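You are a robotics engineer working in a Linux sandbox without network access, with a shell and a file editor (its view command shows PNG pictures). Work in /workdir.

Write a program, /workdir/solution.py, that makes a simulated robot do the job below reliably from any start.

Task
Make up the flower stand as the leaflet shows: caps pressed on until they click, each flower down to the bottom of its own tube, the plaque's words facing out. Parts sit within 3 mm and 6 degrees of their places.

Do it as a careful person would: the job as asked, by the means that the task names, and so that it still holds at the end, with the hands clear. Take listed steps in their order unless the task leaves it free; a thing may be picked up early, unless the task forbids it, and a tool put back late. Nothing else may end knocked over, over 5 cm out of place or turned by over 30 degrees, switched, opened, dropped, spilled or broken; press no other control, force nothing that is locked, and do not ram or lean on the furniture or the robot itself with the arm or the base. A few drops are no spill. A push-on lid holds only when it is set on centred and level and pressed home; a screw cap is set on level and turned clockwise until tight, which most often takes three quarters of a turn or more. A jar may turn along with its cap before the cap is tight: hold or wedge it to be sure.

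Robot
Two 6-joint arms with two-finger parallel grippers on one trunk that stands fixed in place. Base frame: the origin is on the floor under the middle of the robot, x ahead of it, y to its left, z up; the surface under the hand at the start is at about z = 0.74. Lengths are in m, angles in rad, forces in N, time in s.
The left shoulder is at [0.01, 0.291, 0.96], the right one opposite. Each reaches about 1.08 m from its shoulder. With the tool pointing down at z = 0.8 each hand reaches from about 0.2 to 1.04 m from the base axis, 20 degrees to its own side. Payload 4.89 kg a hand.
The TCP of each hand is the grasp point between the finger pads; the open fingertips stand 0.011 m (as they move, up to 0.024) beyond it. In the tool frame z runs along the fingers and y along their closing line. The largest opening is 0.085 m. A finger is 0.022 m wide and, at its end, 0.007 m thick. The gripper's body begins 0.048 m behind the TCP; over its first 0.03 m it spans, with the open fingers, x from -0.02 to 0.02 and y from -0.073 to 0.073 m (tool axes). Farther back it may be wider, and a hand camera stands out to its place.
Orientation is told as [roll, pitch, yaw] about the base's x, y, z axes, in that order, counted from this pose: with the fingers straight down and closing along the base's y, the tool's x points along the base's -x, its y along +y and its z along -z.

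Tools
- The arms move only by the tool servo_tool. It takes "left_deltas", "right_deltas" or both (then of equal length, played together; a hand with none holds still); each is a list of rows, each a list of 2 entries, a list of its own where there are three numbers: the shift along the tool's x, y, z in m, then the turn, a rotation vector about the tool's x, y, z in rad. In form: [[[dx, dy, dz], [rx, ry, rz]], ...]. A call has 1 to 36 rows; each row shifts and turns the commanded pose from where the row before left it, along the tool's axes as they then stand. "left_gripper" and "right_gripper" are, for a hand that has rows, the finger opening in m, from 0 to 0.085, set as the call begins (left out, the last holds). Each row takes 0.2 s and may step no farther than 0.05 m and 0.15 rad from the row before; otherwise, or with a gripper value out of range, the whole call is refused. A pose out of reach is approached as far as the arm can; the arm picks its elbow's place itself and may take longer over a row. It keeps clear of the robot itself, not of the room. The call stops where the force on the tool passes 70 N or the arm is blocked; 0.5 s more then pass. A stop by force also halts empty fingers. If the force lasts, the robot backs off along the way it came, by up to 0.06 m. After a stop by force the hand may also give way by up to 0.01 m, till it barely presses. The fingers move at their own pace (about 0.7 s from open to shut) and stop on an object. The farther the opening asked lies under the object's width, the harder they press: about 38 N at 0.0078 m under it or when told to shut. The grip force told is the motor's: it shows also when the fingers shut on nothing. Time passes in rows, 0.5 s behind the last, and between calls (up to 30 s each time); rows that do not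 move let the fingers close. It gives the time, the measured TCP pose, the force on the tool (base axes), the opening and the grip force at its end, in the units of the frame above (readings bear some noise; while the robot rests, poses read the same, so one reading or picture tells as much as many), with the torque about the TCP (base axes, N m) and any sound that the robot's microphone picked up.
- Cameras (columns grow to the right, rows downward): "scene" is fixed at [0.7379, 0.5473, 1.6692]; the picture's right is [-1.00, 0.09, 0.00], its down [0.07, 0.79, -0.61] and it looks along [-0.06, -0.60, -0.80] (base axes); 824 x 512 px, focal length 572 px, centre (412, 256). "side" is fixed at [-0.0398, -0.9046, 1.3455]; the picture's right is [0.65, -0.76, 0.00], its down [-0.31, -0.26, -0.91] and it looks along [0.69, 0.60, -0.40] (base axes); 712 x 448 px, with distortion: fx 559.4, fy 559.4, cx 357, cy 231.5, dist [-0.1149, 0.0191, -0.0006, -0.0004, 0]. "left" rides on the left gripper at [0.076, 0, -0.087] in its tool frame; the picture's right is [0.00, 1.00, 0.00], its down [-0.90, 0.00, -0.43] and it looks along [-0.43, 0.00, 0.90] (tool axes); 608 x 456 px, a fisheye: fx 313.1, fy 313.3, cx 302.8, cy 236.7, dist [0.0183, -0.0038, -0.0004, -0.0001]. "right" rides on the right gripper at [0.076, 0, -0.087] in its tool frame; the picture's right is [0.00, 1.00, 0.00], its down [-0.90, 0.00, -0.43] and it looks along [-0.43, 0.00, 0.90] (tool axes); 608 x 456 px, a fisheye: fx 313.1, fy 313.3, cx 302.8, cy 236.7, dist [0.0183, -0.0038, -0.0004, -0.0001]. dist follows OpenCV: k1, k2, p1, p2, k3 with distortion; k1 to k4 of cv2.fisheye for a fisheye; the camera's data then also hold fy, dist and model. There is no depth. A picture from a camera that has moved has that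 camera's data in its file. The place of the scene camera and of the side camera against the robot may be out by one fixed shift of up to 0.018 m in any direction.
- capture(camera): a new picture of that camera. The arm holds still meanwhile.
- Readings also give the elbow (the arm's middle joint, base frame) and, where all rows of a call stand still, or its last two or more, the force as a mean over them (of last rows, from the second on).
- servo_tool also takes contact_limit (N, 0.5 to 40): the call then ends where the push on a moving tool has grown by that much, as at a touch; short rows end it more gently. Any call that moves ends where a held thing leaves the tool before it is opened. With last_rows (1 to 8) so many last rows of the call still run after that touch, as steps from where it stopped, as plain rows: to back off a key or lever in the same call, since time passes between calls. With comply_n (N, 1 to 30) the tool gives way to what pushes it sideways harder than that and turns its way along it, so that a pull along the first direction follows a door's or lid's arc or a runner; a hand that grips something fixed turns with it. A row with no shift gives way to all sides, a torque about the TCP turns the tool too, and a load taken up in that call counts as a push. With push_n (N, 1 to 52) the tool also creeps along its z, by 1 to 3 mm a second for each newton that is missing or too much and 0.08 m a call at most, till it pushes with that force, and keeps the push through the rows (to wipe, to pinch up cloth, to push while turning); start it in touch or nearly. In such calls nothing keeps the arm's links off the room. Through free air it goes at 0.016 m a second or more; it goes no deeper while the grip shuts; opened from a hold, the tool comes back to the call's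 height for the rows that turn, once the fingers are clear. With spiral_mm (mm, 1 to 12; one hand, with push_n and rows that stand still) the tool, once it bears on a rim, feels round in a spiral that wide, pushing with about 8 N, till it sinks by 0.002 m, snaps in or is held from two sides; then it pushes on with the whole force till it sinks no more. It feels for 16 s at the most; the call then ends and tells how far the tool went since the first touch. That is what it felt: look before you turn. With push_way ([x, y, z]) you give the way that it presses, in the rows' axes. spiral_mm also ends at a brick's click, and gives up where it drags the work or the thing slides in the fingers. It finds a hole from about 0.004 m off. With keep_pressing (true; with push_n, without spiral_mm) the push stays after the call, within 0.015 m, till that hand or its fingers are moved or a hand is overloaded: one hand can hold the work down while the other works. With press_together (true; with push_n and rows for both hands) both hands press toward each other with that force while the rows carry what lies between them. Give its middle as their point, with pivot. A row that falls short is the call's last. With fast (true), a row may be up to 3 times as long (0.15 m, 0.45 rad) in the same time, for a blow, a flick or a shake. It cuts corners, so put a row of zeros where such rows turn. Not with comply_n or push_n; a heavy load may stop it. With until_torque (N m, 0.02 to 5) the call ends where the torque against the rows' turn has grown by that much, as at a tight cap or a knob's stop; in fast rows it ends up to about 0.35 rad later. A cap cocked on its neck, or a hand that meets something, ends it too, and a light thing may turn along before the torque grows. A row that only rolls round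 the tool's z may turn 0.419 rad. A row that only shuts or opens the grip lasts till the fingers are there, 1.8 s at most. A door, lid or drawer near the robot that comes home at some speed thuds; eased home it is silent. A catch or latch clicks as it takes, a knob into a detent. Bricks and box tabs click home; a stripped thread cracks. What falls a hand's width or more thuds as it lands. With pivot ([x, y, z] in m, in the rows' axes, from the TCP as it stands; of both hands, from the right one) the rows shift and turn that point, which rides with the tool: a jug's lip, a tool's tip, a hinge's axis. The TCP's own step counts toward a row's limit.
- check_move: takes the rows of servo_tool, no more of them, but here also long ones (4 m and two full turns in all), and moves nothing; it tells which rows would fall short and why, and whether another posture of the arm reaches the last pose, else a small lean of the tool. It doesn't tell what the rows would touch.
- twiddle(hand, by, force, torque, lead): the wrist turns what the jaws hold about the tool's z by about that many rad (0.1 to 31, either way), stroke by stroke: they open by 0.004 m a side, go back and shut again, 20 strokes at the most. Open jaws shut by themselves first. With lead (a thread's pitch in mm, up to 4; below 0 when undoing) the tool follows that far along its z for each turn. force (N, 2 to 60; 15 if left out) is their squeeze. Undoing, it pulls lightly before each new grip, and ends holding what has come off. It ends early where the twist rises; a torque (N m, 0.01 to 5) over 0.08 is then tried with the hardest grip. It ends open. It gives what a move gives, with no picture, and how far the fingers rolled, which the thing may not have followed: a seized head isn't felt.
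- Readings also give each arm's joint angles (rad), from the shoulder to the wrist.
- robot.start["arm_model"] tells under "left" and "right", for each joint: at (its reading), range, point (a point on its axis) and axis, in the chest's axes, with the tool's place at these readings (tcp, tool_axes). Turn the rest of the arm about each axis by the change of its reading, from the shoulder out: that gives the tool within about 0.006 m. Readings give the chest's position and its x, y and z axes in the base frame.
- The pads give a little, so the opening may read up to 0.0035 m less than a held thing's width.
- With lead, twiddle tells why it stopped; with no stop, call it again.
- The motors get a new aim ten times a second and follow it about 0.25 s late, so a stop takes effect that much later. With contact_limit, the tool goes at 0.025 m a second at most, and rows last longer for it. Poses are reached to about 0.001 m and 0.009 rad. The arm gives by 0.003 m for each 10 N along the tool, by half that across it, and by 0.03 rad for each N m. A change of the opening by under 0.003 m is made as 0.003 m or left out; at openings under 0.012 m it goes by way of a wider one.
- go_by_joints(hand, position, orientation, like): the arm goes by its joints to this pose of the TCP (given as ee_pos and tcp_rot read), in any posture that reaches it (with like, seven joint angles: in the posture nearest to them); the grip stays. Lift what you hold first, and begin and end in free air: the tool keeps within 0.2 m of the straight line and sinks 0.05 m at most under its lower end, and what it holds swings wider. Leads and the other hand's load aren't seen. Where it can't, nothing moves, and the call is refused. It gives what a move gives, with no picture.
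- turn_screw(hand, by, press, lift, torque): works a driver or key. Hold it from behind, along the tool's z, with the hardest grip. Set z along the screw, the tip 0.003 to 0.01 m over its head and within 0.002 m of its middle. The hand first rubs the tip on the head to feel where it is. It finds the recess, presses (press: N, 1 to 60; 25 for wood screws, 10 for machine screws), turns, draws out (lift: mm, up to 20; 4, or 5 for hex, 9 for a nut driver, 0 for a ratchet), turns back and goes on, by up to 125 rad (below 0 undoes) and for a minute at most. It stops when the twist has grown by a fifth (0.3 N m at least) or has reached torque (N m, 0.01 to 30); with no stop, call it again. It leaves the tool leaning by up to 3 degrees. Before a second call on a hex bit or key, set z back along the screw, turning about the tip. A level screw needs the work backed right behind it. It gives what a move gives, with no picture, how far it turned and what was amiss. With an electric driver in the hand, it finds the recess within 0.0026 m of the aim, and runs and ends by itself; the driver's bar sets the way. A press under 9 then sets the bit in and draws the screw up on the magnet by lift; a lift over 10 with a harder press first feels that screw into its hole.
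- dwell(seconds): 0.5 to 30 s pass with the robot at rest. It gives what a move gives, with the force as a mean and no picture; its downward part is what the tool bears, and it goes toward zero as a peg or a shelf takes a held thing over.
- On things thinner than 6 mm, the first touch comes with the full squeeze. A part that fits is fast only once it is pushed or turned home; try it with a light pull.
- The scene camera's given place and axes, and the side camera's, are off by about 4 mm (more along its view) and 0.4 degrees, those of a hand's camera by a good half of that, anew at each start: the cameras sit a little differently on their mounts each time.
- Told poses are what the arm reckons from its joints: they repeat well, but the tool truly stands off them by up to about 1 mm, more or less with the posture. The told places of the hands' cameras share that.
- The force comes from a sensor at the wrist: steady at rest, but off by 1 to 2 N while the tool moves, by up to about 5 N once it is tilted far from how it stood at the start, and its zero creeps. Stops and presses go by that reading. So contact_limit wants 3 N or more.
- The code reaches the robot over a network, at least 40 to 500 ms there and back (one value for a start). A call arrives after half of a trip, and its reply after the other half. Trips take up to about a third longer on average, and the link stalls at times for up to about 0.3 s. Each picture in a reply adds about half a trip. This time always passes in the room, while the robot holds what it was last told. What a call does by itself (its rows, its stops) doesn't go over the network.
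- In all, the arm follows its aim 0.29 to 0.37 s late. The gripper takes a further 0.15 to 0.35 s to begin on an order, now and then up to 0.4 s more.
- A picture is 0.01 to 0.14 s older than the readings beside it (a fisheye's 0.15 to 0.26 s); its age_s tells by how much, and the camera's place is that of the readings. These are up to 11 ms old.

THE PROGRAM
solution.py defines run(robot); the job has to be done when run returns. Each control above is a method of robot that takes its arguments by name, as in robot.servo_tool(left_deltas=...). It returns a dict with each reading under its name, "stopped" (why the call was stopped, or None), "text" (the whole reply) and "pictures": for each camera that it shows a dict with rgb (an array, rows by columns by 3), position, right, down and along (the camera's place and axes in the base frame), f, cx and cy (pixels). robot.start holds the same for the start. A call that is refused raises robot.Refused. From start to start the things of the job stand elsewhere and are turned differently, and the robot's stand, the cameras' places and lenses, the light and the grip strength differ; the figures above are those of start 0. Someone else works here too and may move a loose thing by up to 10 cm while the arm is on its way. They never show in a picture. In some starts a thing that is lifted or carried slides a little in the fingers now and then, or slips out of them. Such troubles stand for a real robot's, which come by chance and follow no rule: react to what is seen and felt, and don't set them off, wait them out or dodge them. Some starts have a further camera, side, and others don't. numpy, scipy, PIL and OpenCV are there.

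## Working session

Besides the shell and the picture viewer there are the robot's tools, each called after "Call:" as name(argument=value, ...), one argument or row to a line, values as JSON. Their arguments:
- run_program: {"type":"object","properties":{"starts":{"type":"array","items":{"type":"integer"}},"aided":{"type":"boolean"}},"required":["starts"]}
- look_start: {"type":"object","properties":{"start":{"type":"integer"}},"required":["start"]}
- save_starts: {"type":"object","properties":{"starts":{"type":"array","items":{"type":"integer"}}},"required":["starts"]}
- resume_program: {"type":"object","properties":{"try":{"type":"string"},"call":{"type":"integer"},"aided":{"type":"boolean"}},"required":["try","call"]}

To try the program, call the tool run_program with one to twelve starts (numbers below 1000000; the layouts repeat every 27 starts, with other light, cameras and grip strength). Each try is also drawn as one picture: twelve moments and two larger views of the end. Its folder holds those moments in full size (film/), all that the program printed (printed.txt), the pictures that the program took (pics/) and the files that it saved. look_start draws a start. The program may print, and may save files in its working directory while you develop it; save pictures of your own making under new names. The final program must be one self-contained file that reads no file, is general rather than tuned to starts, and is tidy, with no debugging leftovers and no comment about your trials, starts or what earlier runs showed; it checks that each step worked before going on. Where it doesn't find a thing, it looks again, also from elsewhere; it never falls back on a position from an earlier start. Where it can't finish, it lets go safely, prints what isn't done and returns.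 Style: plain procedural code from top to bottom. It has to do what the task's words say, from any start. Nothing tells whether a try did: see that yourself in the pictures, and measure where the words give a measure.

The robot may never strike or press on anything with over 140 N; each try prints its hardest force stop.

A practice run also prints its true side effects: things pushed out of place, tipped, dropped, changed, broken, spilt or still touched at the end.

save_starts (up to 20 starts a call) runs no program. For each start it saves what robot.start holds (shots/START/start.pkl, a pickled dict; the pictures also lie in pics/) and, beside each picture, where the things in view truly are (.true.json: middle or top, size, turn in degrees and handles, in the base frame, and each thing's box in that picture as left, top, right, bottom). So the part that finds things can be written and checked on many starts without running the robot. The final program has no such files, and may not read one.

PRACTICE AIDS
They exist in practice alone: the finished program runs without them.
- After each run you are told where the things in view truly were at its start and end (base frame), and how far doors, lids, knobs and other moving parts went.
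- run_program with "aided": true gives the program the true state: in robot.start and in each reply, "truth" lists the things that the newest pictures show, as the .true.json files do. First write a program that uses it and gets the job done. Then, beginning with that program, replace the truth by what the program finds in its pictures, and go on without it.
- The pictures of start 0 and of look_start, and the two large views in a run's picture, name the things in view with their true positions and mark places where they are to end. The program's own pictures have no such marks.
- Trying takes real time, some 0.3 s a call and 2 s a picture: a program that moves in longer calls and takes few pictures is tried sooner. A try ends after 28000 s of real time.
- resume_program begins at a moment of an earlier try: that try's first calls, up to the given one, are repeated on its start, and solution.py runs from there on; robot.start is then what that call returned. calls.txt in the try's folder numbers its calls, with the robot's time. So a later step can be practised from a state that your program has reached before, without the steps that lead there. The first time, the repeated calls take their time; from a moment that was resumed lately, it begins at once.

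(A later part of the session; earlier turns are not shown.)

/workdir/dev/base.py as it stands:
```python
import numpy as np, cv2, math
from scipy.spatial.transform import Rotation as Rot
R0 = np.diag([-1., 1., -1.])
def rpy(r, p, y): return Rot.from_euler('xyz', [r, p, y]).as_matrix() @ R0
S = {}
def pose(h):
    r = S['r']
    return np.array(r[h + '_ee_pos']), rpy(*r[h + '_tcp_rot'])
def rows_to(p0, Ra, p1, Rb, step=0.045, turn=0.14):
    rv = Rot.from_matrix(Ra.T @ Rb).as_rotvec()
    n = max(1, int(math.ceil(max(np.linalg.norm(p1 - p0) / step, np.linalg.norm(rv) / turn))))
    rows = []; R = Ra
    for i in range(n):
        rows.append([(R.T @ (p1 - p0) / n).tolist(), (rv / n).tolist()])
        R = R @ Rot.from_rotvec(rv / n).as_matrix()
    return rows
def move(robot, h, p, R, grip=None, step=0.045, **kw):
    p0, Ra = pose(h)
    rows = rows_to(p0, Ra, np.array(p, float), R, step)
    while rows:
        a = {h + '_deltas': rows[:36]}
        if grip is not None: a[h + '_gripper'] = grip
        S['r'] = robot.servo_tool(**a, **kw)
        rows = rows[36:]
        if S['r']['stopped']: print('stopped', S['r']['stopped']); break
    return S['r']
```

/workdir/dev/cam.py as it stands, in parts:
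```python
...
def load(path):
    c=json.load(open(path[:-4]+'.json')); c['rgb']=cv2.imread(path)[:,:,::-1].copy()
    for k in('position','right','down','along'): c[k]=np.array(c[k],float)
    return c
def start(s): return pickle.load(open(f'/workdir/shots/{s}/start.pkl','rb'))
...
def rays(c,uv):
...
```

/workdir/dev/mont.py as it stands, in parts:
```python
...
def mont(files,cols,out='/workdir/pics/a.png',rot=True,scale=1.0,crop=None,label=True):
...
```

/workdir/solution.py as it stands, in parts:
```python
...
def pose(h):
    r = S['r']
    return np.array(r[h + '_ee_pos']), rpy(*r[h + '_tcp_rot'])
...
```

View /workdir/pics/a.png

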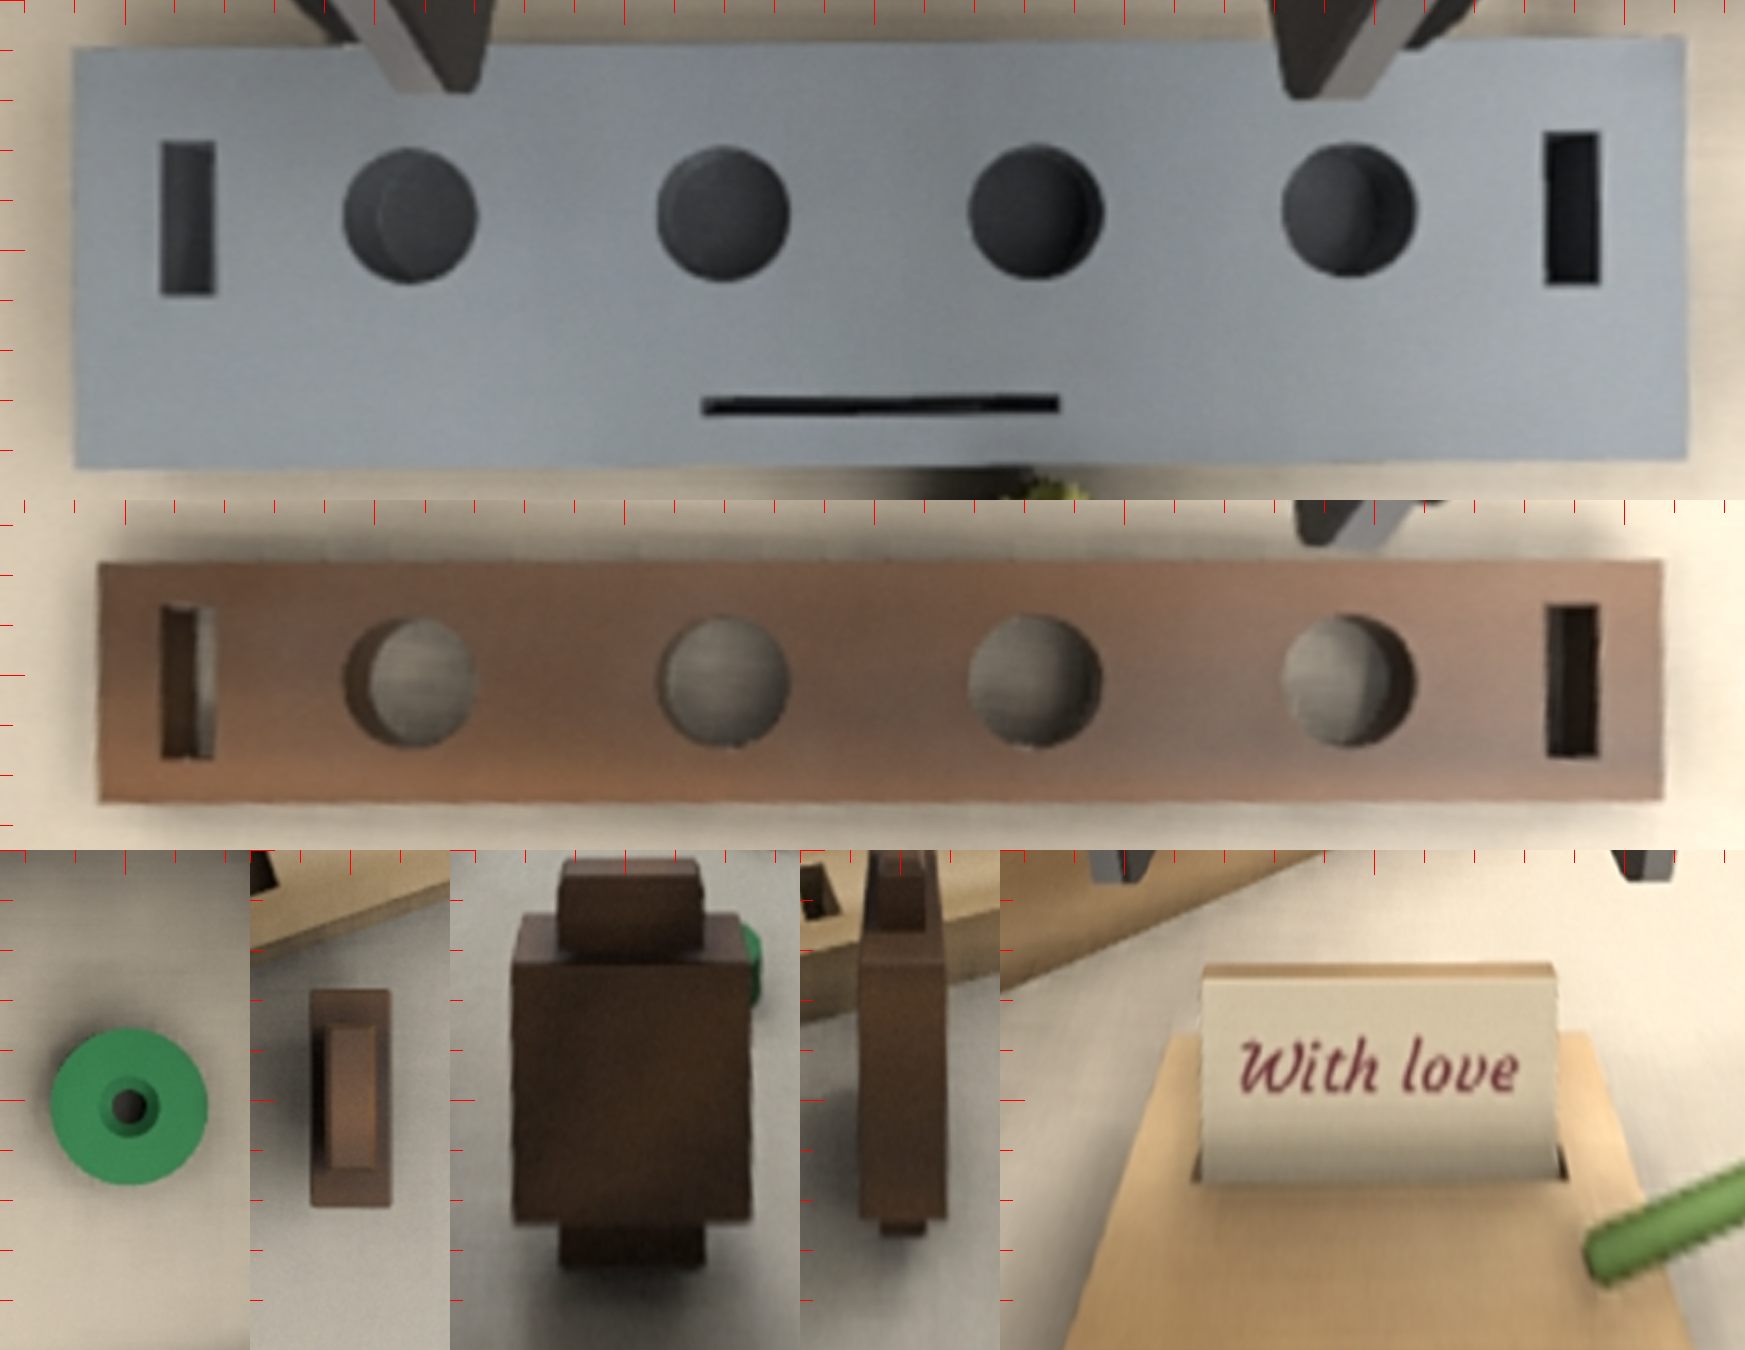

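```bash
cd /workdir; cat dev/base.py > solution.py; cat >> solution.py <<'E'
def show(tag,r,h='left'):
    print(tag,r['time'],r[h+'_ee_pos'],r[h+'_tcp_rot'],r[h+'_force'],r[h+'_gripper_width'],r[h+'_gripper_force'],r[h+'_joint angles'],r['stopped'])
Z=[[0,0,0],[0,0,0]]
def run(robot):
    S['r'] = robot.start
    r = move(robot, 'left', [0.55, 0.2, 0.9], rpy(0,0,0)); show('go',r)
    show('dwell',robot.dwell(seconds=0.5)); show('dwell',robot.dwell(seconds=1.0))
    for i in range(3): show('zero',robot.servo_tool(left_deltas=[Z]))
    for i in range(5): show('+x.3',robot.servo_tool(left_deltas=[[[-0.0003,0,0],[0,0,0]]]))
    for i in range(5): show('-x.3',robot.servo_tool(left_deltas=[[[0.0003,0,0],[0,0,0]]]))
    for i in range(4): show('+y.3',robot.servo_tool(left_deltas=[[[0,0.0003,0],[0,0,0]]]))
    for i in range(4): show('-y.3',robot.servo_tool(left_deltas=[[[0,-0.0003,0],[0,0,0]]]))
    for i in range(4): show('yaw+3',robot.servo_tool(left_deltas=[[[0,0,0],[0,0,-0.003]]]))
    for i in range(4): show('yaw-3',robot.servo_tool(left_deltas=[[[0,0,0],[0,0,0.003]]]))
    for i in range(4): show('z-10',robot.servo_tool(left_deltas=[[[0,0,0.01],[0,0,0]]]))
    for i in range(2): show('z+20',robot.servo_tool(left_deltas=[[[0,0,-0.02],[0,0,0]]]))
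    for w in (0.085,0.06,0.04,0.025,0.01,0.0):
        show('grip',robot.servo_tool(left_deltas=[Z],left_gripper=w,right_deltas=[Z],right_gripper=w)); c=robot.capture(camera='left')
    print({k:v for k,v in c['pictures']['left'].items() if k!='rgb'})
    print(robot.check_move(left_deltas=[[[-0.6,0,0],[0,0,0]]]))
    print(robot.check_move(left_deltas=[[[0,0,0],[0,1.0,0]]])['text'])
    print([m for m in dir(robot) if not m.startswith('_')])
E
```

```text
(no output)
```

Call:
run_program(
  starts=[0],
)

```text
start 0: the program ran to its end; ended at 46 s after 52 calls; force stops 0; side effects: none; picture: runs/006_start0/film.png
truly, at the start (base frame, m): slate stand base middle [0.731, -0.155, 0.752], turned -90.0 degrees; stand post middle [0.855, -0.09, 0.78], turned -75.0 degrees; stand post middle [0.663, 0.185, 0.78], turned -109.0 degrees; top rail middle [0.537, -0.114, 0.746], turned -86.0 degrees; water tube middle [0.843, 0.27, 0.805], turned -90.0 degrees; short rose middle [0.853, -0.656, 0.752], turned -93.0 degrees; water tube middle [0.843, 0.21, 0.805], turned -90.0 degrees; short daisy middle [0.651, -0.535, 0.764], turned -14.0 degrees; water tube middle [0.843, 0.15, 0.805], turned -90.0 degrees; short gerbera middle [0.913, -0.165, 0.756], turned -172.0 degrees; water tube middle [0.843, 0.09, 0.805], turned -90.0 degrees; short carnation middle [0.643, -0.268, 0.754], turned 172.0 degrees; gift plaque middle [0.704, -0.414, 0.772], turned -117.0 degrees; tube cap middle [0.612, 0.115, 0.747], turned 71.0 degrees; tube cap middle [0.628, -0.109, 0.747], turned 3.0 degrees; tube cap middle [0.842, 0.014, 0.747], turned 0.0 degrees
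truly, at the end (base frame, m): slate stand base middle [0.731, -0.155, 0.752], turned -90.0 degrees; stand post middle [0.855, -0.09, 0.78], turned -75.0 degrees; stand post middle [0.663, 0.185, 0.78], turned -109.0 degrees; top rail middle [0.537, -0.114, 0.746], turned -86.0 degrees; water tube middle [0.843, 0.27, 0.805], turned -90.0 degrees; short rose middle [0.853, -0.656, 0.752], turned -93.0 degrees; water tube middle [0.843, 0.21, 0.805], turned -90.0 degrees; short daisy middle [0.651, -0.535, 0.764], turned -14.0 degrees; water tube middle [0.843, 0.15, 0.805], turned -90.0 degrees; short gerbera middle [0.913, -0.165, 0.756], turned -172.0 degrees; water tube middle [0.843, 0.09, 0.805], turned -90.0 degrees; short carnation middle [0.643, -0.268, 0.754], turned 172.0 degrees; gift plaque middle [0.704, -0.414, 0.772], turned -117.0 degrees; tube cap middle [0.612, 0.115, 0.747], turned 71.0 degrees; tube cap middle [0.628, -0.109, 0.747], turned 3.0 degrees; tube cap middle [0.842, 0.014, 0.747], turned 0.0 degrees
, 0.171] None
yaw-3 31.9 [0.5498, 0.1998, 0.9002] [0.0, 0.0, 0.002] [0.3, -0.1, 0.7] 0.0853 0.0 [0.169, 0.244, 0.0, 1.955, 2.197, 1.571, 0.171] None
z-10 32.8 [0.5497, 0.1997, 0.8902] [0.0, 0.0, 0.002] [0.3, -0.2, 0.0] 0.0853 0.0 [0.169, 0.258, 0.0, 1.965, 2.225, 1.571, 0.171] None
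z-10 33.8 [0.5498, 0.1999, 0.8802] [0.0, 0.0, 0.002] [0.3, 0.1, 0.1] 0.0853 0.1 [0.171, 0.276, 0.0, 1.977, 2.251, 1.571, 0.171] None
z-10 34.7 [0.5498, 0.1997, 0.8701] [0.0, 0.0, 0.002] [0.6, 0.4, 0.9] 0.0853 0.0 [0.171, 0.291, 0.0, 1.986, 2.279, 1.571, 0.171] None
z-10 35.7 [0.55, 0.1996, 0.8602] [0.0, 0.0, 0.002] [0.3, -0.2, 0.8] 0.0853 0.0 [0.171, 0.309, 0.0, 1.997, 2.306, 1.571, 0.171] None
z+20 36.6 [0.55, 0.1996, 0.8805] [0.0, 0.0, 0.002] [-0.1, 0.2, -0.4] 0.0853 0.0 [0.171, 0.276, 0.0, 1.977, 2.253, 1.571, 0.171] None
z+20 37.6 [0.5496, 0.1998, 0.8999] [0.0, 0.0, 0.002] [0.5, 0.7, -0.3] 0.0853 0.1 [0.171, 0.244, 0.0, 1.955, 2.199, 1.571, 0.171] None
grip 38.5 [0.5497, 0.1998, 0.8998] [0.0, 0.0, 0.002] [0.7, 0.4, -0.5] 0.0853 0.0 [0.171, 0.244, 0.0, 1.955, 2.199, 1.571, 0.171] None
grip 40.2 [0.5497, 0.1998, 0.8998] [0.0, 0.0, 0.002] [0.7, 0.5, -0.5] 0.0605 0.1 [0.171, 0.244, 0.0, 1.955, 2.199, 1.571, 0.171] None
grip 41.6 [0.5497, 0.1998, 0.8998] [0.0, 0.0, 0.002] [0.5, 0.7, -0.6] 0.0403 0.0 [0.171, 0.244, 0.0, 1.955, 2.199, 1.571, 0.171] None
grip 43.1 [0.5497, 0.1998, 0.8998] [0.0, 0.0, 0.002] [0.8, 0.5, -0.4] 0.0251 0.1 [0.171, 0.244, 0.0, 1.955, 2.199, 1.571, 0.171] None
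grip 44.5 [0.5497, 0.1998, 0.8998] [0.0, 0.0, 0.002] [0.8, 0.4, -0.8] 0.0105 0.1 [0.171, 0.244, 0.0, 1.955, 2.199, 1.571, 0.171] None
grip 46.0 [0.5497, 0.1998, 0.8998] [0.0, 0.0, 0.002] [0.9, 0.3, -0.4] 0.0 27.6 [0.171, 0.244, 0.0, 1.955, 2.199, 1.571, 0.171] None
{'position': array([0.4741, 0.2003, 0.9874]), 'right': array([-1.0e-04,  1.0e+00, -1.1e-03]), 'down': array([9.032e-01, 6.000e-04, 4.292e-01]), 'along': array([ 0.4292, -0.001 , -0.9032]), 'f': 313.1, 'cx': 302.8, 'cy': 236.7, 'fy': 313.3, 'dist': array([ 0.0183, -0.0038, -0.0004, -0.0001]), 'model': 'fisheye', 'age_s': 0.238}
{'stopped': None, 'text': 'left hand would fall short: row 1 (row 1: joint 3 at its end (1 is at the shoulder); short by 0.21 m and 0.0 rad; no clear posture reaches the last pose from here)', 'left hand would fall short': 'row 1 (row 1: joint 3 at its end (1 is at the shoulder); short by 0.21 m and 0.0 rad; no clear posture reaches the last pose from here)', 'pictures': {}}
every row is in reach
['Refused', 'start']
```

```bash
cd /workdir; head -33 runs/006_start0/printed.txt | sed 's/0.0853 0.[01] //; s/None//'; python3 -c "
import sys; sys.path.insert(0,'dev'); from mont import *
f=[x for x in sorted(glob.glob('runs/006_start0/pics/*.png')) if '/000' not in x]
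mont(f,3,crop=(0,200,608,456))"
```

```text
go 1.8 [0.5495, 0.1993, 0.8998] [-0.002, 0.0, 0.002] [0.6, -0.9, -0.1] [0.171, 0.244, 0.0, 1.955, 2.199, 1.569, 0.171] 
dwell 2.9 [0.5499, 0.1999, 0.9002] [0.0, 0.0, 0.002] [0.4, -0.2, 0.4] [0.169, 0.244, 0.0, 1.955, 2.199, 1.571, 0.171] 
dwell 4.4 [0.5499, 0.1998, 0.9002] [0.0, 0.0, 0.002] [0.3, -0.5, 0.5] [0.169, 0.244, 0.0, 1.955, 2.199, 1.571, 0.171] 
zero 5.4 [0.5499, 0.1998, 0.9002] [0.0, 0.0, 0.002] [0.3, -0.3, 0.4] [0.169, 0.244, 0.0, 1.955, 2.199, 1.571, 0.171] 
zero 6.3 [0.5499, 0.1998, 0.9002] [0.0, 0.0, 0.002] [0.3, -0.6, 0.4] [0.169, 0.244, 0.0, 1.955, 2.199, 1.571, 0.171] 
zero 7.2 [0.5499, 0.1998, 0.9002] [0.0, 0.0, 0.002] [0.0, -0.5, 0.3] [0.169, 0.244, 0.0, 1.955, 2.199, 1.571, 0.171] 
+x.3 8.2 [0.5499, 0.1998, 0.9002] [0.0, 0.0, 0.002] [0.2, -0.4, 0.3] [0.169, 0.244, 0.0, 1.955, 2.199, 1.571, 0.171] 
+x.3 9.1 [0.5509, 0.2, 0.9] [0.0, 0.0, 0.002] [0.3, -0.2, 0.5] [0.169, 0.246, 0.0, 1.951, 2.197, 1.571, 0.171] 
+x.3 10.1 [0.5509, 0.1999, 0.9001] [0.0, 0.0, 0.002] [0.1, -0.4, 0.4] [0.169, 0.246, 0.0, 1.951, 2.197, 1.571, 0.171] 
+x.3 11.0 [0.5509, 0.1999, 0.9001] [0.0, 0.0, 0.002] [0.0, -0.2, 0.6] [0.169, 0.246, 0.0, 1.951, 2.197, 1.571, 0.171] 
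+x.3 12.0 [0.5517, 0.1997, 0.9003] [0.0, 0.0, 0.002] [-0.1, 0.0, 0.5] [0.169, 0.248, 0.0, 1.95, 2.197, 1.571, 0.171] 
-x.3 12.9 [0.5517, 0.1997, 0.9004] [0.0, 0.0, 0.002] [0.4, -0.1, 0.8] [0.169, 0.248, 0.0, 1.95, 2.197, 1.571, 0.171] 
-x.3 13.9 [0.5506, 0.1999, 0.9002] [0.0, 0.0, 0.002] [0.5, 0.0, 0.6] [0.169, 0.246, 0.0, 1.951, 2.197, 1.571, 0.171] 
-x.3 14.8 [0.5506, 0.1999, 0.9001] [0.0, 0.0, 0.002] [0.6, 0.0, 0.4] [0.169, 0.246, 0.0, 1.951, 2.197, 1.571, 0.171] 
-x.3 15.8 [0.5506, 0.1999, 0.9001] [0.0, 0.0, 0.002] [0.6, -0.2, 0.4] [0.169, 0.246, 0.0, 1.951, 2.197, 1.571, 0.171] 
-x.3 16.7 [0.55, 0.1999, 0.9] [0.0, 0.0, 0.002] [0.0, 0.2, 0.5] [0.169, 0.244, 0.0, 1.955, 2.199, 1.571, 0.171] 
+y.3 17.7 [0.55, 0.1999, 0.8999] [0.0, 0.0, 0.002] [0.2, 0.2, 0.6] [0.169, 0.244, 0.0, 1.955, 2.199, 1.571, 0.171] 
+y.3 18.6 [0.55, 0.1999, 0.8999] [0.0, 0.0, 0.002] [0.3, 0.6, 0.5] [0.169, 0.244, 0.0, 1.955, 2.199, 1.571, 0.171] 
+y.3 19.6 [0.5498, 0.201, 0.9003] [0.0, 0.0, 0.002] [0.1, 0.2, 0.6] [0.168, 0.243, 0.0, 1.955, 2.199, 1.571, 0.169] 
+y.3 20.5 [0.5498, 0.201, 0.9003] [0.0, 0.0, 0.002] [0.1, 0.1, 0.5] [0.168, 0.243, 0.0, 1.955, 2.199, 1.571, 0.169] 
-y.3 21.5 [0.5498, 0.201, 0.9003] [0.0, 0.0, 0.002] [0.4, -0.1, 0.8] [0.168, 0.243, 0.0, 1.955, 2.199, 1.571, 0.169] 
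-y.3 22.4 [0.5498, 0.201, 0.9003] [0.0, 0.0, 0.002] [-0.1, 0.0, 0.4] [0.168, 0.243, 0.0, 1.955, 2.199, 1.571, 0.169] 
-y.3 23.4 [0.5498, 0.1999, 0.9002] [0.0, 0.0, 0.002] [0.2, 0.4, 0.7] 0.0853 0.2 [0.169, 0.244, 0.0, 1.955, 2.197, 1.571, 0.171] 
-y.3 24.3 [0.5498, 0.1999, 0.9002] [0.0, 0.0, 0.002] [-0.1, 0.5, 0.6] [0.169, 0.244, 0.0, 1.955, 2.199, 1.571, 0.171] 
yaw+3 25.2 [0.5498, 0.1999, 0.9002] [0.0, 0.0, 0.002] [0.0, 0.2, 0.7] [0.169, 0.244, 0.0, 1.955, 2.199, 1.571, 0.171] 
yaw+3 26.2 [0.5498, 0.1999, 0.9002] [0.0, 0.0, 0.002] [0.1, 0.3, 0.7] [0.169, 0.244, 0.0, 1.955, 2.199, 1.571, 0.171] 
yaw+3 27.1 [0.5498, 0.1999, 0.9002] [0.0, 0.0, 0.009] [0.0, -0.5, 0.7] [0.169, 0.244, 0.0, 1.955, 2.199, 1.571, 0.18] 
yaw+3 28.1 [0.5498, 0.1999, 0.9002] [0.0, 0.0, 0.011] [0.0, 0.1, 0.8] [0.169, 0.244, 0.0, 1.955, 2.197, 1.571, 0.18] 
yaw-3 29.0 [0.5498, 0.1999, 0.9002] [0.0, 0.0, 0.011] [0.1, -0.3, 0.9] [0.169, 0.244, 0.0, 1.955, 2.197, 1.571, 0.18] 
yaw-3 30.0 [0.5498, 0.1999, 0.9002] [0.0, 0.0, 0.011] [0.2, 0.1, 0.7] [0.169, 0.244, 0.0, 1.955, 2.199, 1.571, 0.18] 
yaw-3 30.9 [0.5498, 0.1998, 0.9002] [0.0, 0.0, 0.002] [0.3, -0.1, 0.5] [0.169, 0.244, 0.0, 1.955, 2.197, 1.571, 0.171] 
yaw-3 31.9 [0.5498, 0.1998, 0.9002] [0.0, 0.0, 0.002] [0.3, -0.1, 0.7] [0.169, 0.244, 0.0, 1.955, 2.197, 1.571, 0.171] 
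z-10 32.8 [0.5497, 0.1997, 0.8902] [0.0, 0.0, 0.002] [0.3, -0.2, 0.0] [0.169, 0.258, 0.0, 1.965, 2.225, 1.571, 0.171] 
```

View /workdir/pics/a.png

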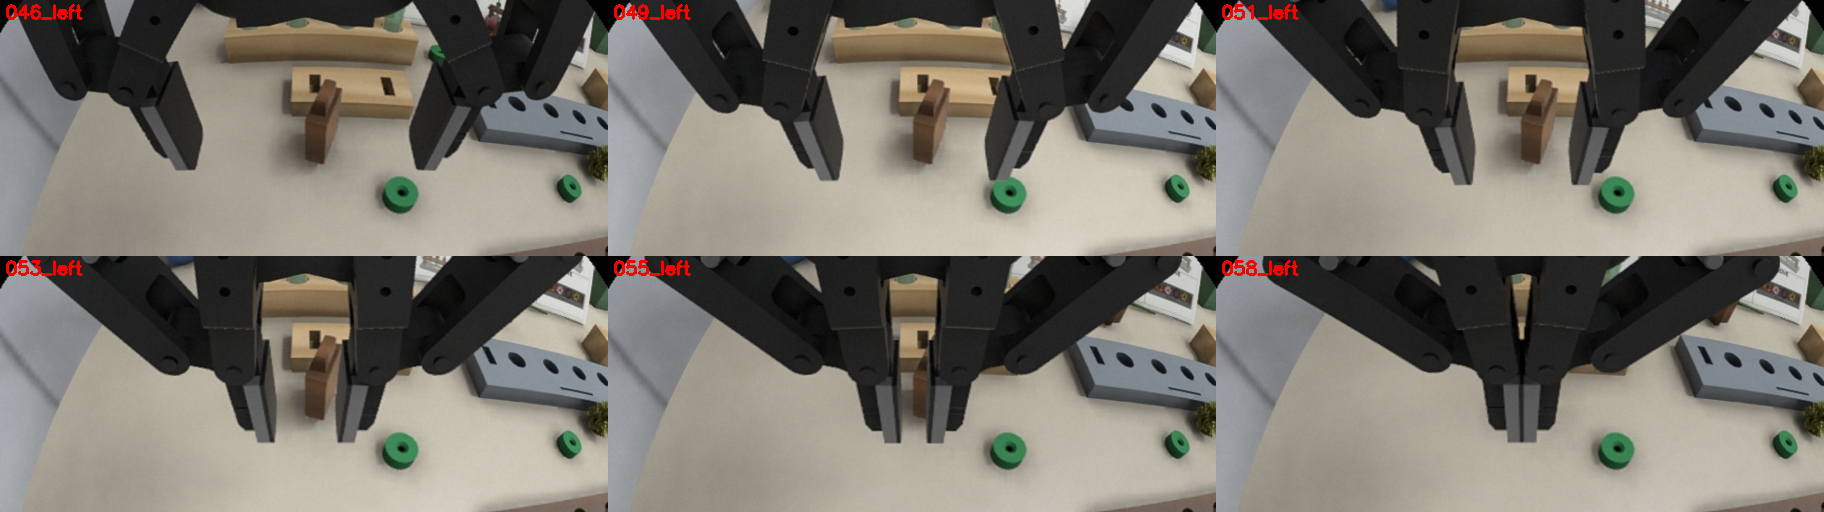

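```bash
cd /workdir; python3 - <<'E'
import sys; sys.path.insert(0,'dev'); from cam import *
from scipy.spatial.transform import Rotation as Rot
d=start(0); P=d['pictures']
def tri(a,b):
    A=np.zeros((3,3));B=np.zeros(3)
    for c,uv in ((P['scene'],a),(P['side'],b)):
        r=rays(c,np.array(uv,float)); M=np.eye(3)-np.outer(r,r); A+=M;B+=M@c['position']
    return np.linalg.solve(A,B).round(3)
print(tri((128,280),(357,122)),tri((185,95),(497,149)),tri((287,188),(459,276)))
for s in range(8):
  d=start(s)
  for h in('left','right'):
    m=d['arm_model'][h]; R=np.array(m['tool_axes']); p=np.array(m['tcp'])
    C=np.array(d['chest axes']); c=d['pictures'][h]
    R=Rot.from_euler('xyz',d[h+'_tcp_rot']).as_matrix()@np.diag([-1,1,-1.]); p=np.array(d[h+'_ee_pos'])
    print(s,h,(R.T@(c['position']-p)).round(4),(R.T@c['right']).round(4),(R.T@c['along']).round(4), c['f'],c['cx'],c['cy'],c['dist'])
E
```

```text
[1.086 0.06  1.013] [ 1.071 -0.358  1.014] [ 0.933 -0.364  0.753]
0 left [ 0.0759  0.0009 -0.0875] [-2.1e-03  1.0e+00  7.0e-04] [-0.4293 -0.0015  0.9032] 313.1 302.8 236.7 [ 0.0183 -0.0038 -0.0004 -0.0001]
0 right [ 0.0756 -0.0007 -0.0875] [-1.3e-03  1.0e+00 -4.0e-04] [-4.289e-01 -2.000e-04  9.034e-01] 313.1 302.8 236.7 [ 0.0183 -0.0038 -0.0004 -0.0001]
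1 left [ 0.076   0.0008 -0.0872] [-0.0019  1.      0.0015] [-0.4289 -0.0021  0.9034] 313.1 302.8 236.7 [ 0.0183 -0.0038 -0.0004 -0.0001]
1 right [ 0.076  -0.0008 -0.0876] [-0.003   1.      0.0012] [-0.4298 -0.0023  0.9029] 313.1 302.8 236.7 [ 0.0183 -0.0038 -0.0004 -0.0001]
2 left [ 0.0758 -0.0009 -0.0876] [-3.e-04  1.e+00  3.e-04] [-4.318e-01 -3.000e-04  9.019e-01] 313.1 302.8 236.7 [ 0.0183 -0.0038 -0.0004 -0.0001]
2 right [ 0.0751  0.0015 -0.0875] [-2.e-04  1.e+00 -2.e-04] [-4.302e-01  1.000e-04  9.028e-01] 313.1 302.8 236.7 [ 0.0183 -0.0038 -0.0004 -0.0001]
3 left [ 0.0766 -0.0001 -0.0874] [-1.0e-04  1.0e+00 -1.8e-03] [-0.4296  0.0015  0.9029] 313.1 302.8 236.7 [ 0.0183 -0.0038 -0.0004 -0.0001]
3 right [ 0.075   0.     -0.0877] [ 7.e-04  1.e+00 -8.e-04] [-0.4302  0.001   0.9027] 313.1 302.8 236.7 [ 0.0183 -0.0038 -0.0004 -0.0001]
4 left [ 0.0757  0.0004 -0.0875] [2.e-04 1.e+00 0.e+00] [-0.4301  0.      0.9028] 313.1 302.8 236.7 [ 0.0183 -0.0038 -0.0004 -0.0001]
4 right [ 0.0756 -0.0009 -0.0875] [ 1.e-03  1.e+00 -2.e-04] [-4.299e-01  6.000e-04  9.029e-01] 313.1 302.8 236.7 [ 0.0183 -0.0038 -0.0004 -0.0001]
5 left [ 0.0751 -0.0001 -0.0875] [ 7.0e-04  1.0e+00 -1.6e-03] [-0.4304  0.0018  0.9027] 313.1 302.8 236.7 [ 0.0183 -0.0038 -0.0004 -0.0001]
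5 right [ 0.0768  0.0002 -0.0875] [ 9.e-04  1.e+00 -9.e-04] [-0.4306  0.0012  0.9025] 313.1 302.8 236.7 [ 0.0183 -0.0038 -0.0004 -0.0001]
6 left [ 0.0756 -0.0006 -0.0877] [-0.0011  1.      0.0016] [-0.4312 -0.0019  0.9023] 313.1 302.8 236.7 [ 0.0183 -0.0038 -0.0004 -0.0001]
6 right [ 0.0752  0.0011 -0.0876] [-0.      1.      0.0018] [-0.4315 -0.0017  0.9021] 313.1 302.8 236.7 [ 0.0183 -0.0038 -0.0004 -0.0001]
7 left [ 0.0762 -0.0007 -0.0876] [ 1.3e-03  1.0e+00 -4.0e-04] [-4.305e-01  9.000e-04  9.026e-01] 313.1 302.8 236.7 [ 0.0183 -0.0038 -0.0004 -0.0001]
7 right [ 0.0749  0.0005 -0.0876] [2.e-04 1.e+00 0.e+00] [-4.305e-01  1.000e-04  9.026e-01] 313.1 302.8 236.7 [ 0.0183 -0.0038 -0.0004 -0.0001]
```

```bash
cd /workdir; cat > dev/kin.py <<'E'
import math

import cv2
import numpy as np
from scipy import ndimage
from scipy.spatial.transform import Rotation

HANDS = ('left', 'right')
SIDE = {'left': 1.0, 'right': -1.0}
UP = np.array([0.0, 0.0, 1.0])
DOWNWARD = np.diag([-1.0, 1.0, -1.0, 1.0])
STILL = [[0.0, 0.0, 0.0], [0.0, 0.0, 0.0]]
S = {}


def shift(x=0.0, y=0.0, z=0.0):
    T = np.eye(4)
    T[:3, 3] = x, y, z
    return T


def turn(x=0.0, y=0.0, z=0.0):
    T = np.eye(4)
    T[:3, :3] = Rotation.from_rotvec([x, y, z]).as_matrix()
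    return T


def inv(T):
    out = np.eye(4)
    out[:3, :3] = T[:3, :3].T
    out[:3, 3] = -T[:3, :3].T @ T[:3, 3]
    return out


def apply(T, points):
    return np.asarray(points, float) @ T[:3, :3].T + T[:3, 3]


def rotvec(T):
    return Rotation.from_matrix(T[:3, :3]).as_rotvec()


def unit(v):
    v = np.asarray(v, float)
    return v / (np.linalg.norm(v, axis=-1, keepdims=True) + 1e-12)


def wrap(a):
    return (a + np.pi) % (2 * np.pi) - np.pi


def tool_pose(p, yaw=0.0, lean=0.0):
    """Tool pose at p. With lean > 0 the fingers point that far towards the heading yaw."""
    return shift(*p) @ turn(z=yaw) @ turn(y=-lean) @ DOWNWARD


def arm_solution(hand, T):
    """Joint angles, spare reach and wrist points of the arm at a tool pose."""
    side = SIDE[hand]
    z = T[:3, 2]
    root = np.array([0.06, 0.42 * side, 0.96])
    w = T[:3, 3] - 0.242 * z - root
    radius = max(math.hypot(w[0], w[1]), 0.14)
    heading = math.atan2(w[1], w[0]) + side * math.asin(0.134 / radius)
    u = np.array([math.cos(heading), math.sin(heading), 0.0])
    n = np.array([-u[1], u[0], 0.0])
    a = unit(np.cross(z, n))
    wrist = w - 0.1 * a
    r, h = wrist @ u, wrist[2]
    d = math.hypot(r, h)
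    elbow = math.acos(np.clip((d * d - 0.425 ** 2 - 0.392 ** 2) / (2 * 0.425 * 0.392), -1, 1))
    shoulder = math.atan2(r, h) - math.atan2(0.392 * math.sin(elbow), 0.425 + 0.392 * math.cos(elbow))
    pitch = shoulder + elbow + math.atan2(a[2], a @ u)
    bend = math.acos(np.clip(side * (z @ n), -1, 1))
    roll = math.atan2(a @ T[:3, 1], -a @ T[:3, 0])
    return np.array([heading, shoulder, elbow, pitch, bend, roll]), 0.817 - d, (root + wrist, root + w, u, n)


def rows_between(A, B, step=0.045, swing=0.13):
    D = inv(A) @ B
    n = max(1, math.ceil(max(np.linalg.norm(D[:3, 3]) / step, np.linalg.norm(rotvec(D)) / swing) - 1e-6))
    return [A @ shift(*D[:3, 3] * k / n) @ turn(*rotvec(D) * k / n) for k in range(1, n + 1)]


def measured(hand):
    r = S['reading']
    T = shift(*r[hand + '_ee_pos'])
    T[:3, :3] = Rotation.from_euler('xyz', r[hand + '_tcp_rot']).as_matrix()
    return T @ DOWNWARD


def play(paths, grips=None, **options):
    length = max(len(p) for p in paths.values())
    for first in range(0, length, 36):
        call = {}
        for hand, path in paths.items():
            rows = []
            for k in range(first, min(first + 36, length)):
                B = path[min(k, len(path) - 1)]
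                D = inv(S['aim'][hand]) @ B
                rows.append([D[:3, 3].tolist(), rotvec(D).tolist()])
                S['aim'][hand] = B
            call[hand + '_deltas'] = rows
            if grips and hand in grips: call[hand + '_gripper'] = grips[hand]
        S['reading'] = S['robot'].servo_tool(**call, **options)
        if S['reading']['stopped']:
            print('stopped', S['reading']['stopped'])
            for hand in paths: S['aim'][hand] = measured(hand)
            break
    return S['reading']


def line(hand, T, step=0.045, grip=None, rest=0, **options):
    return play({hand: rows_between(S['aim'][hand], T, step) + [T] * rest}, None if grip is None else {hand: grip}, **options)


def begin(robot):
    S.update(robot=robot, reading=robot.start)
    S['aim'] = {h: measured(h) for h in HANDS}
E
cat > dev/collect.py <<'E'
import pickle
LOG=[]
def snap(h,tag):
    c=S['robot'].capture(camera=h)['pictures'][h]
    r=S['reading']
    LOG.append(dict(tag=tag,hand=h,aim=S['aim'][h].copy(),tcp=measured(h),cam={k:v for k,v in c.items() if k!='rgb'},q=r[h+'_joint angles'],w=r[h+'_gripper_width']))
def run(robot):
    begin(robot)
    z=1.07
    L=[((0.40,0.48,z),0,0),((0.64,0.48,z),0,0),((0.84,0.46,z),0,0.1),((0.80,0.18,z),0,0.1),((0.62,0.18,z),0,0),((0.40,0.16,z),0,0)]
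    R=[((0.40,-0.14,z),0,0),((0.62,-0.12,z),0,0),((0.80,-0.16,z),0,0.1),((0.84,-0.48,z),0,0.1),((0.64,-0.48,z),0,0),((0.40,-0.48,z),0,0)]
    for a,b in zip(L,R):
        A,B=tool_pose(*a),tool_pose(*b)
        pa,pb=rows_between(S['aim']['left'],A),rows_between(S['aim']['right'],B)
        n=max(len(pa),len(pb))+2
        play({'left':pa+[A]*(n-len(pa)),'right':pb})
        snap('left','survey'); snap('right','survey')
    line('left',tool_pose((0.35,0.5,z)))
    for p,yaw,lean in [((0.88,-0.48,z),0.9,0.35)]:
        line('right',tool_pose(p,yaw,lean),rest=2); snap('right','survey')
    base=[t for t in robot.start['truth'] if 'base' in t['name']][0]
    x,y,_=base['centre']
    for h in ('right','left'):
        s=SIDE[h]
        p=(x-0.01,y+0.02*s,0.9)
        line(h,tool_pose((p[0],p[1],1.0)))
        for yaw in (0,1.57,2.6,1.3,0.0,-1.57):
            line(h,tool_pose(p,yaw*s),rest=2)
            if abs(yaw)!=1.3 and not (yaw==0 and LOG[-1]['tag']=='cal'+h): snap(h,'cal'+h)
        line(h,tool_pose(p,0),rest=2)
        line(h,tool_pose((x,y+0.08*s,0.86),0,0),rest=2); snap(h,'near'+h)
        line(h,tool_pose((x-0.04,y,0.88),0,0.35),rest=2); snap(h,'near'+h)
        line(h,tool_pose((x-0.04,y,1.0)))
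        line(h,tool_pose((0.35,0.5*s,z)))
    pickle.dump((LOG,robot.start['truth']),open('log.pkl','wb'))
E
cat dev/kin.py dev/collect.py > solution.py
python3 - <<'E'
import sys; sys.path.insert(0,'/workdir/dev'); from kin import *; from cam import start
for s in (0,2):
  d=start(s); S['reading']=d
  for h in HANDS:
    q,sp,_=arm_solution(h,measured(h)); print(h,q.round(3),round(sp,3),d[h+'_joint angles'])
E
```

```text
left [-0.369  0.232  1.546  1.778  1.571 -0.371] 0.232 [0.368, 0.232, 0.0, 1.545, 1.778, 1.571, 0.37]
right [-0.181 -0.2    1.977  1.779  1.571 -0.181] 0.367 [-0.182, -0.199, 0.0, 1.977, 1.778, 1.569, -0.18]
left [ 0.951 -0.292  2.142  1.849  1.569  0.953] 0.424 [-0.951, -0.291, 0.0, 2.142, 1.848, 1.571, -0.955]
right [0.047 0.12  1.628 1.748 1.571 0.048] 0.255 [0.047, 0.12, 0.0, 1.627, 1.747, 1.571, 0.047]
```

Call:
run_program(
  starts=[0,11],
  aided=true,
)

```text
start 0: the program ran to its end; ended at 91 s after 57 calls; force stops 0; side effects: none; picture: runs/007_start0/film.png
truly, at the start (base frame, m): slate stand base middle [0.731, -0.155, 0.752], turned -90.0 degrees; stand post middle [0.855, -0.09, 0.78], turned -75.0 degrees; stand post middle [0.663, 0.185, 0.78], turned -109.0 degrees; top rail middle [0.537, -0.114, 0.746], turned -86.0 degrees; water tube middle [0.843, 0.27, 0.805], turned -90.0 degrees; short rose middle [0.853, -0.656, 0.752], turned -93.0 degrees; water tube middle [0.843, 0.21, 0.805], turned -90.0 degrees; short daisy middle [0.651, -0.535, 0.764], turned -14.0 degrees; water tube middle [0.843, 0.15, 0.805], turned -90.0 degrees; short gerbera middle [0.913, -0.165, 0.756], turned -172.0 degrees; water tube middle [0.843, 0.09, 0.805], turned -90.0 degrees; short carnation middle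 [0.643, -0.268, 0.754], turned 172.0 degrees; gift plaque middle [0.704, -0.414, 0.772], turned -117.0 degrees; tube cap middle [0.612, 0.115, 0.747], turned 71.0 degrees; tube cap middle [0.628, -0.109, 0.747], turned 3.0 degrees; tube cap middle [0.842, 0.014, 0.747], turned 0.0 degrees
truly, at the end (base frame, m): slate stand base middle [0.731, -0.155, 0.752], turned -90.0 degrees; stand post middle [0.855, -0.09, 0.78], turned -75.0 degrees; stand post middle [0.663, 0.185, 0.78], turned -109.0 degrees; top rail middle [0.537, -0.114, 0.746], turned -86.0 degrees; water tube middle [0.843, 0.27, 0.805], turned -90.0 degrees; short rose middle [0.853, -0.656, 0.752], turned -93.0 degrees; water tube middle [0.843, 0.21, 0.805], turned -90.0 degrees; short daisy middle [0.651, -0.535, 0.764], turned -14.0 degrees; water tube middle [0.843, 0.15, 0.805], turned -90.0 degrees; short gerbera middle [0.913, -0.165, 0.756], turned -172.0 degrees; water tube middle [0.843, 0.09, 0.805], turned -90.0 degrees; short carnation middle [0.643, -0.268, 0.754], turned 172.0 degrees; gift plaque middle [0.704, -0.414, 0.772], turned -117.0 degrees; tube cap middle [0.612, 0.115, 0.747], turned 71.0 degrees; tube cap middle [0.628, -0.109, 0.747], turned 3.0 degrees; tube cap middle [0.842, 0.014, 0.747], turned 0.0 degrees

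start 11: the program ran to its end; ended at 109 s after 57 calls; force stops 0; side effects: none; picture: runs/007_start11/film.png
truly, at the start (base frame, m): slate stand base middle [0.743, 0.016, 0.752], turned -91.0 degrees; stand post middle [0.472, 0.104, 0.78], turned -51.0 degrees; stand post middle [0.869, 0.001, 0.78], turned 17.0 degrees; top rail middle [0.628, 0.017, 0.746], turned -90.0 degrees; water tube middle [0.909, 0.414, 0.805], turned -90.0 degrees; short rose middle [1.025, -0.363, 0.752], turned -146.0 degrees; water tube middle [0.909, 0.354, 0.805], turned -90.0 degrees; short daisy middle [0.946, -0.317, 0.836], turned -69.0 degrees; water tube middle [0.908, 0.294, 0.805], turned -90.0 degrees; short gerbera middle [0.73, -0.4, 0.755], turned -70.0 degrees; water tube middle [0.908, 0.234, 0.805], turned -90.0 degrees; short carnation middle [1.106, -0.082, 0.755], turned 139.0 degrees; gift plaque middle [0.764, -0.216, 0.772], turned -94.0 degrees; tube cap middle [0.69, 0.41, 0.747], turned -23.0 degrees; tube cap middle [0.733, 0.465, 0.747], turned 88.0 degrees; tube cap middle [0.746, 0.545, 0.747], turned -35.0 degrees
truly, at the end (base frame, m): slate stand base middle [0.743, 0.016, 0.752], turned -91.0 degrees; stand post middle [0.472, 0.104, 0.78], turned -51.0 degrees; stand post middle [0.869, 0.001, 0.78], turned 17.0 degrees; top rail middle [0.628, 0.017, 0.746], turned -90.0 degrees; water tube middle [0.909, 0.414, 0.805], turned -90.0 degrees; short rose middle [1.025, -0.363, 0.752], turned -146.0 degrees; water tube middle [0.909, 0.354, 0.805], turned -90.0 degrees; short daisy middle [0.946, -0.317, 0.836], turned -69.0 degrees; water tube middle [0.908, 0.294, 0.805], turned -90.0 degrees; short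 gerbera middle [0.73, -0.4, 0.755], turned -70.0 degrees; water tube middle [0.908, 0.234, 0.805], turned -90.0 degrees; short carnation middle [1.106, -0.082, 0.755], turned 139.0 degrees; gift plaque middle [0.764, -0.216, 0.772], turned -94.0 degrees; tube cap middle [0.69, 0.41, 0.747], turned -23.0 degrees; tube cap middle [0.733, 0.465, 0.747], turned 88.0 degrees; tube cap middle [0.746, 0.545, 0.747], turned -35.0 degrees
```

```bash
cd /workdir; ls runs/007_start0 | head; python3 - <<'E'
import sys; sys.path.insert(0,'dev'); from kin import *; from mont import *
import pickle,glob
np.set_printoptions(suppress=True,precision=1,linewidth=200)
f=glob.glob('runs/007_start0/**/log.pkl',recursive=True)[0]
LOG,tr=pickle.load(open(f,'rb'))
M=shift(0.0757,0,-0.0875); M[:3,:3]=np.array([[0,1,0],[-0.9028,0,-0.43],[-0.43,0,0.9028]]).T
for h in HANDS:
 for l in LOG:
  if l['hand']==h:
    c=l['cam']; C=shift(*c['position']); C[:3,:3]=np.array([c['right'],c['down'],c['along']]).T
    Tc=C@inv(M)
    D=inv(l['aim'])@l['tcp']; E=inv(l['aim'])@Tc; F=inv(l['tcp'])@Tc
    print(l['tag'][:6],h[0],l['aim'][:3,3]*100,'| tcp-aim',D[:3,3]*1e3,rotvec(D)*1e3,'| cam-aim',E[:3,3]*1e3,rotvec(E)*1e3,'| cam-tcp',F[:3,3]*1e3)
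f=[x for x in sorted(glob.glob('runs/007_start11/pics/*.png')) if '/000' not in x]
mont(f[:13]+f[13:16],4,scale=0.75)
E
```

```text
calls.txt
film
film.png
log.pkl
pics
printed.txt
solution.py
survey l [ 40.  48. 107.] | tcp-aim [0.1 0.2 0.1] [ 0.  0. -2.] | cam-aim [-0.1  0.8  0.2] [ 0.6  0.9 -0. ] | cam-tcp [-0.2  0.6  0.1]
survey l [ 64.  48. 107.] | tcp-aim [-0.7 -0.5  0.1] [ 0.  0. -2.] | cam-aim [-0.3 -0.   0.3] [1.2 0.7 0.1] | cam-tcp [0.4 0.5 0.2]
survey l [ 84.  46. 107.] | tcp-aim [-0.5  0.   0.6] [ 1.8  2.  -2. ] | cam-aim [0.  0.3 0.9] [ 1.6  2.4 -0.7] | cam-tcp [0.6 0.3 0.4]
survey l [ 80.  18. 107.] | tcp-aim [-0.2  0.1 -0.5] [-0.2 -0.  -2. ] | cam-aim [ 0.   0.5 -0.4] [ 1.1  1.4 -1.1] | cam-tcp [0.3 0.4 0.1]
survey l [ 62.  18. 107.] | tcp-aim [0.2 0.1 0.1] [ 4. -2. -2.] | cam-aim [0.3 0.6 0.4] [ 3.3 -0.9 -0.6] | cam-tcp [0.1 0.5 0.3]
survey l [ 40.  16. 107.] | tcp-aim [-0.5  0.6 -0.4] [ 4. -2. -2.] | cam-aim [-0.1  1.2 -0. ] [ 2.9 -0.6 -0.6] | cam-tcp [0.4 0.6 0.4]
callef l [ 72.1 -13.5  90. ] | tcp-aim [ 0.9 -0.9 -0.6] [ 4. -2. -2.] | cam-aim [ 1.  -0.1 -0.6] [ 3.3 -0.6 -0.8] | cam-tcp [0.1 0.8 0. ]
callef l [ 72.1 -13.5  90. ] | tcp-aim [ 1.   1.1 -0.8] [ 2. -2.  1.] | cam-aim [ 0.1  1.3 -1. ] [ 0.2 -2.   1.7] | cam-tcp [-0.9  0.2 -0.2]
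callef l [ 72.1 -13.5  90. ] | tcp-aim [-0.1 -1.2 -0.3] [-7.1  2.7 82. ] | cam-aim [-0.9 -1.5 -0.2] [-7.2  2.6 83.2] | cam-tcp [-0.8 -0.2  0.1]
callef l [ 72.1 -13.5  90. ] | tcp-aim [ 0.6  0.2 -0.4] [ 3.2 -3.9 83. ] | cam-aim [ 1.  -0.1 -0.4] [ 4.8 -3.8 83.1] | cam-tcp [ 0.4 -0.3 -0. ]
nearle l [73.1 -7.5 86. ] | tcp-aim [-5.1 -0.6 -0.7] [ 2.8  4.1 79. ] | cam-aim [-4.8 -0.3 -0.4] [ 4.2  3.5 80.5] | cam-tcp [0.3 0.2 0.3]
nearle l [ 69.1 -15.5  88. ] | tcp-aim [ 1.   3.1 -1.6] [33.8 -0.7 73.3] | cam-aim [ 1.   3.4 -1.4] [35.1  0.3 74.1] | cam-tcp [0.1 0.3 0.2]
survey r [ 40. -14. 107.] | tcp-aim [-0.1  0.2  0.1] [-2. -2. -0.] | cam-aim [-0.2 -0.9  0.1] [-1.  -0.3  1.4] | cam-tcp [-0.1 -1.1 -0. ]
survey r [ 62. -12. 107.] | tcp-aim [-0.4  0.1 -0.1] [-2. -2. -0.] | cam-aim [-0.2 -0.9 -0. ] [-1.2 -0.4  1.4] | cam-tcp [ 0.2 -1.   0.1]
survey r [ 80. -16. 107.] | tcp-aim [-0.  -0.3  0.5] [ 2.  2. -0.] | cam-aim [ 0.4 -1.3  0.5] [1.8 3.6 1.3] | cam-tcp [ 0.4 -1.  -0. ]
survey r [ 84. -48. 107.] | tcp-aim [ 0.4 -0.4  0.1] [ 2.  2. -0.] | cam-aim [ 0.5 -1.4  0.4] [2.2 2.9 1.2] | cam-tcp [ 0.1 -1.   0.3]
survey r [ 64. -48. 107.] | tcp-aim [-0.   0.1  0.3] [-2.  2.  0.] | cam-aim [ 0.1 -0.8  0.5] [-2.2  2.9  1.2] | cam-tcp [ 0.1 -0.9  0.2]
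survey r [ 40. -48. 107.] | tcp-aim [-0.2  0.7  0.4] [-2.  2.  0.] | cam-aim [-0.2 -0.5  0.5] [-1.7  2.8  1.5] | cam-tcp [ 0.  -1.2  0.1]
survey r [ 88. -48. 107.] | tcp-aim [0.2 0.5 0.2] [-1.7  3.   0.9] | cam-aim [ 0.9 -0.3  0.1] [-1.6  3.9  2.9] | cam-tcp [ 0.7 -0.8 -0.1]
calrig r [ 72.1 -17.5  90. ] | tcp-aim [-0.6  0.1  0.3] [2. 0. 3.] | cam-aim [-0.5 -1.1  0.3] [ 2.6 -0.2  4.5] | cam-tcp [ 0.1 -1.2 -0. ]
calrig r [ 72.1 -17.5  90. ] | tcp-aim [0.2 0.5 0. ] [-3. -0.  3.] | cam-aim [-0.8  0.3 -0.2] [-1.7 -1.4  3.1] | cam-tcp [-1.  -0.2 -0.2]
calrig r [ 72.1 -17.5  90. ] | tcp-aim [ 0.6  0.  -0.1] [0. 0. 6.] | cam-aim [-0.2  0.8 -0.2] [-0.1 -1.6  6.2] | cam-tcp [-0.8  0.8 -0.1]
calrig r [ 72.1 -17.5  90. ] | tcp-aim [ 0.1 -0.4  0.1] [ 2. -2.  1.] | cam-aim [ 1.4 -0.4  0.2] [ 0.  -1.2  2.6] | cam-tcp [1.3 0.  0.1]
nearri r [ 73.1 -23.5  86. ] | tcp-aim [-0.4  0.1  0. ] [ 0. -2.  2.] | cam-aim [-0.1 -0.8  0.2] [ 1.  -1.5  2. ] | cam-tcp [ 0.3 -0.9  0.2]
nearri r [ 69.1 -15.5  88. ] | tcp-aim [0.2 0.7 0.2] [-1.7 -4.   0.9] | cam-aim [-0.2 -0.7 -0. ] [-0.3 -3.   2.9] | cam-tcp [-0.4 -1.4 -0.2]
```

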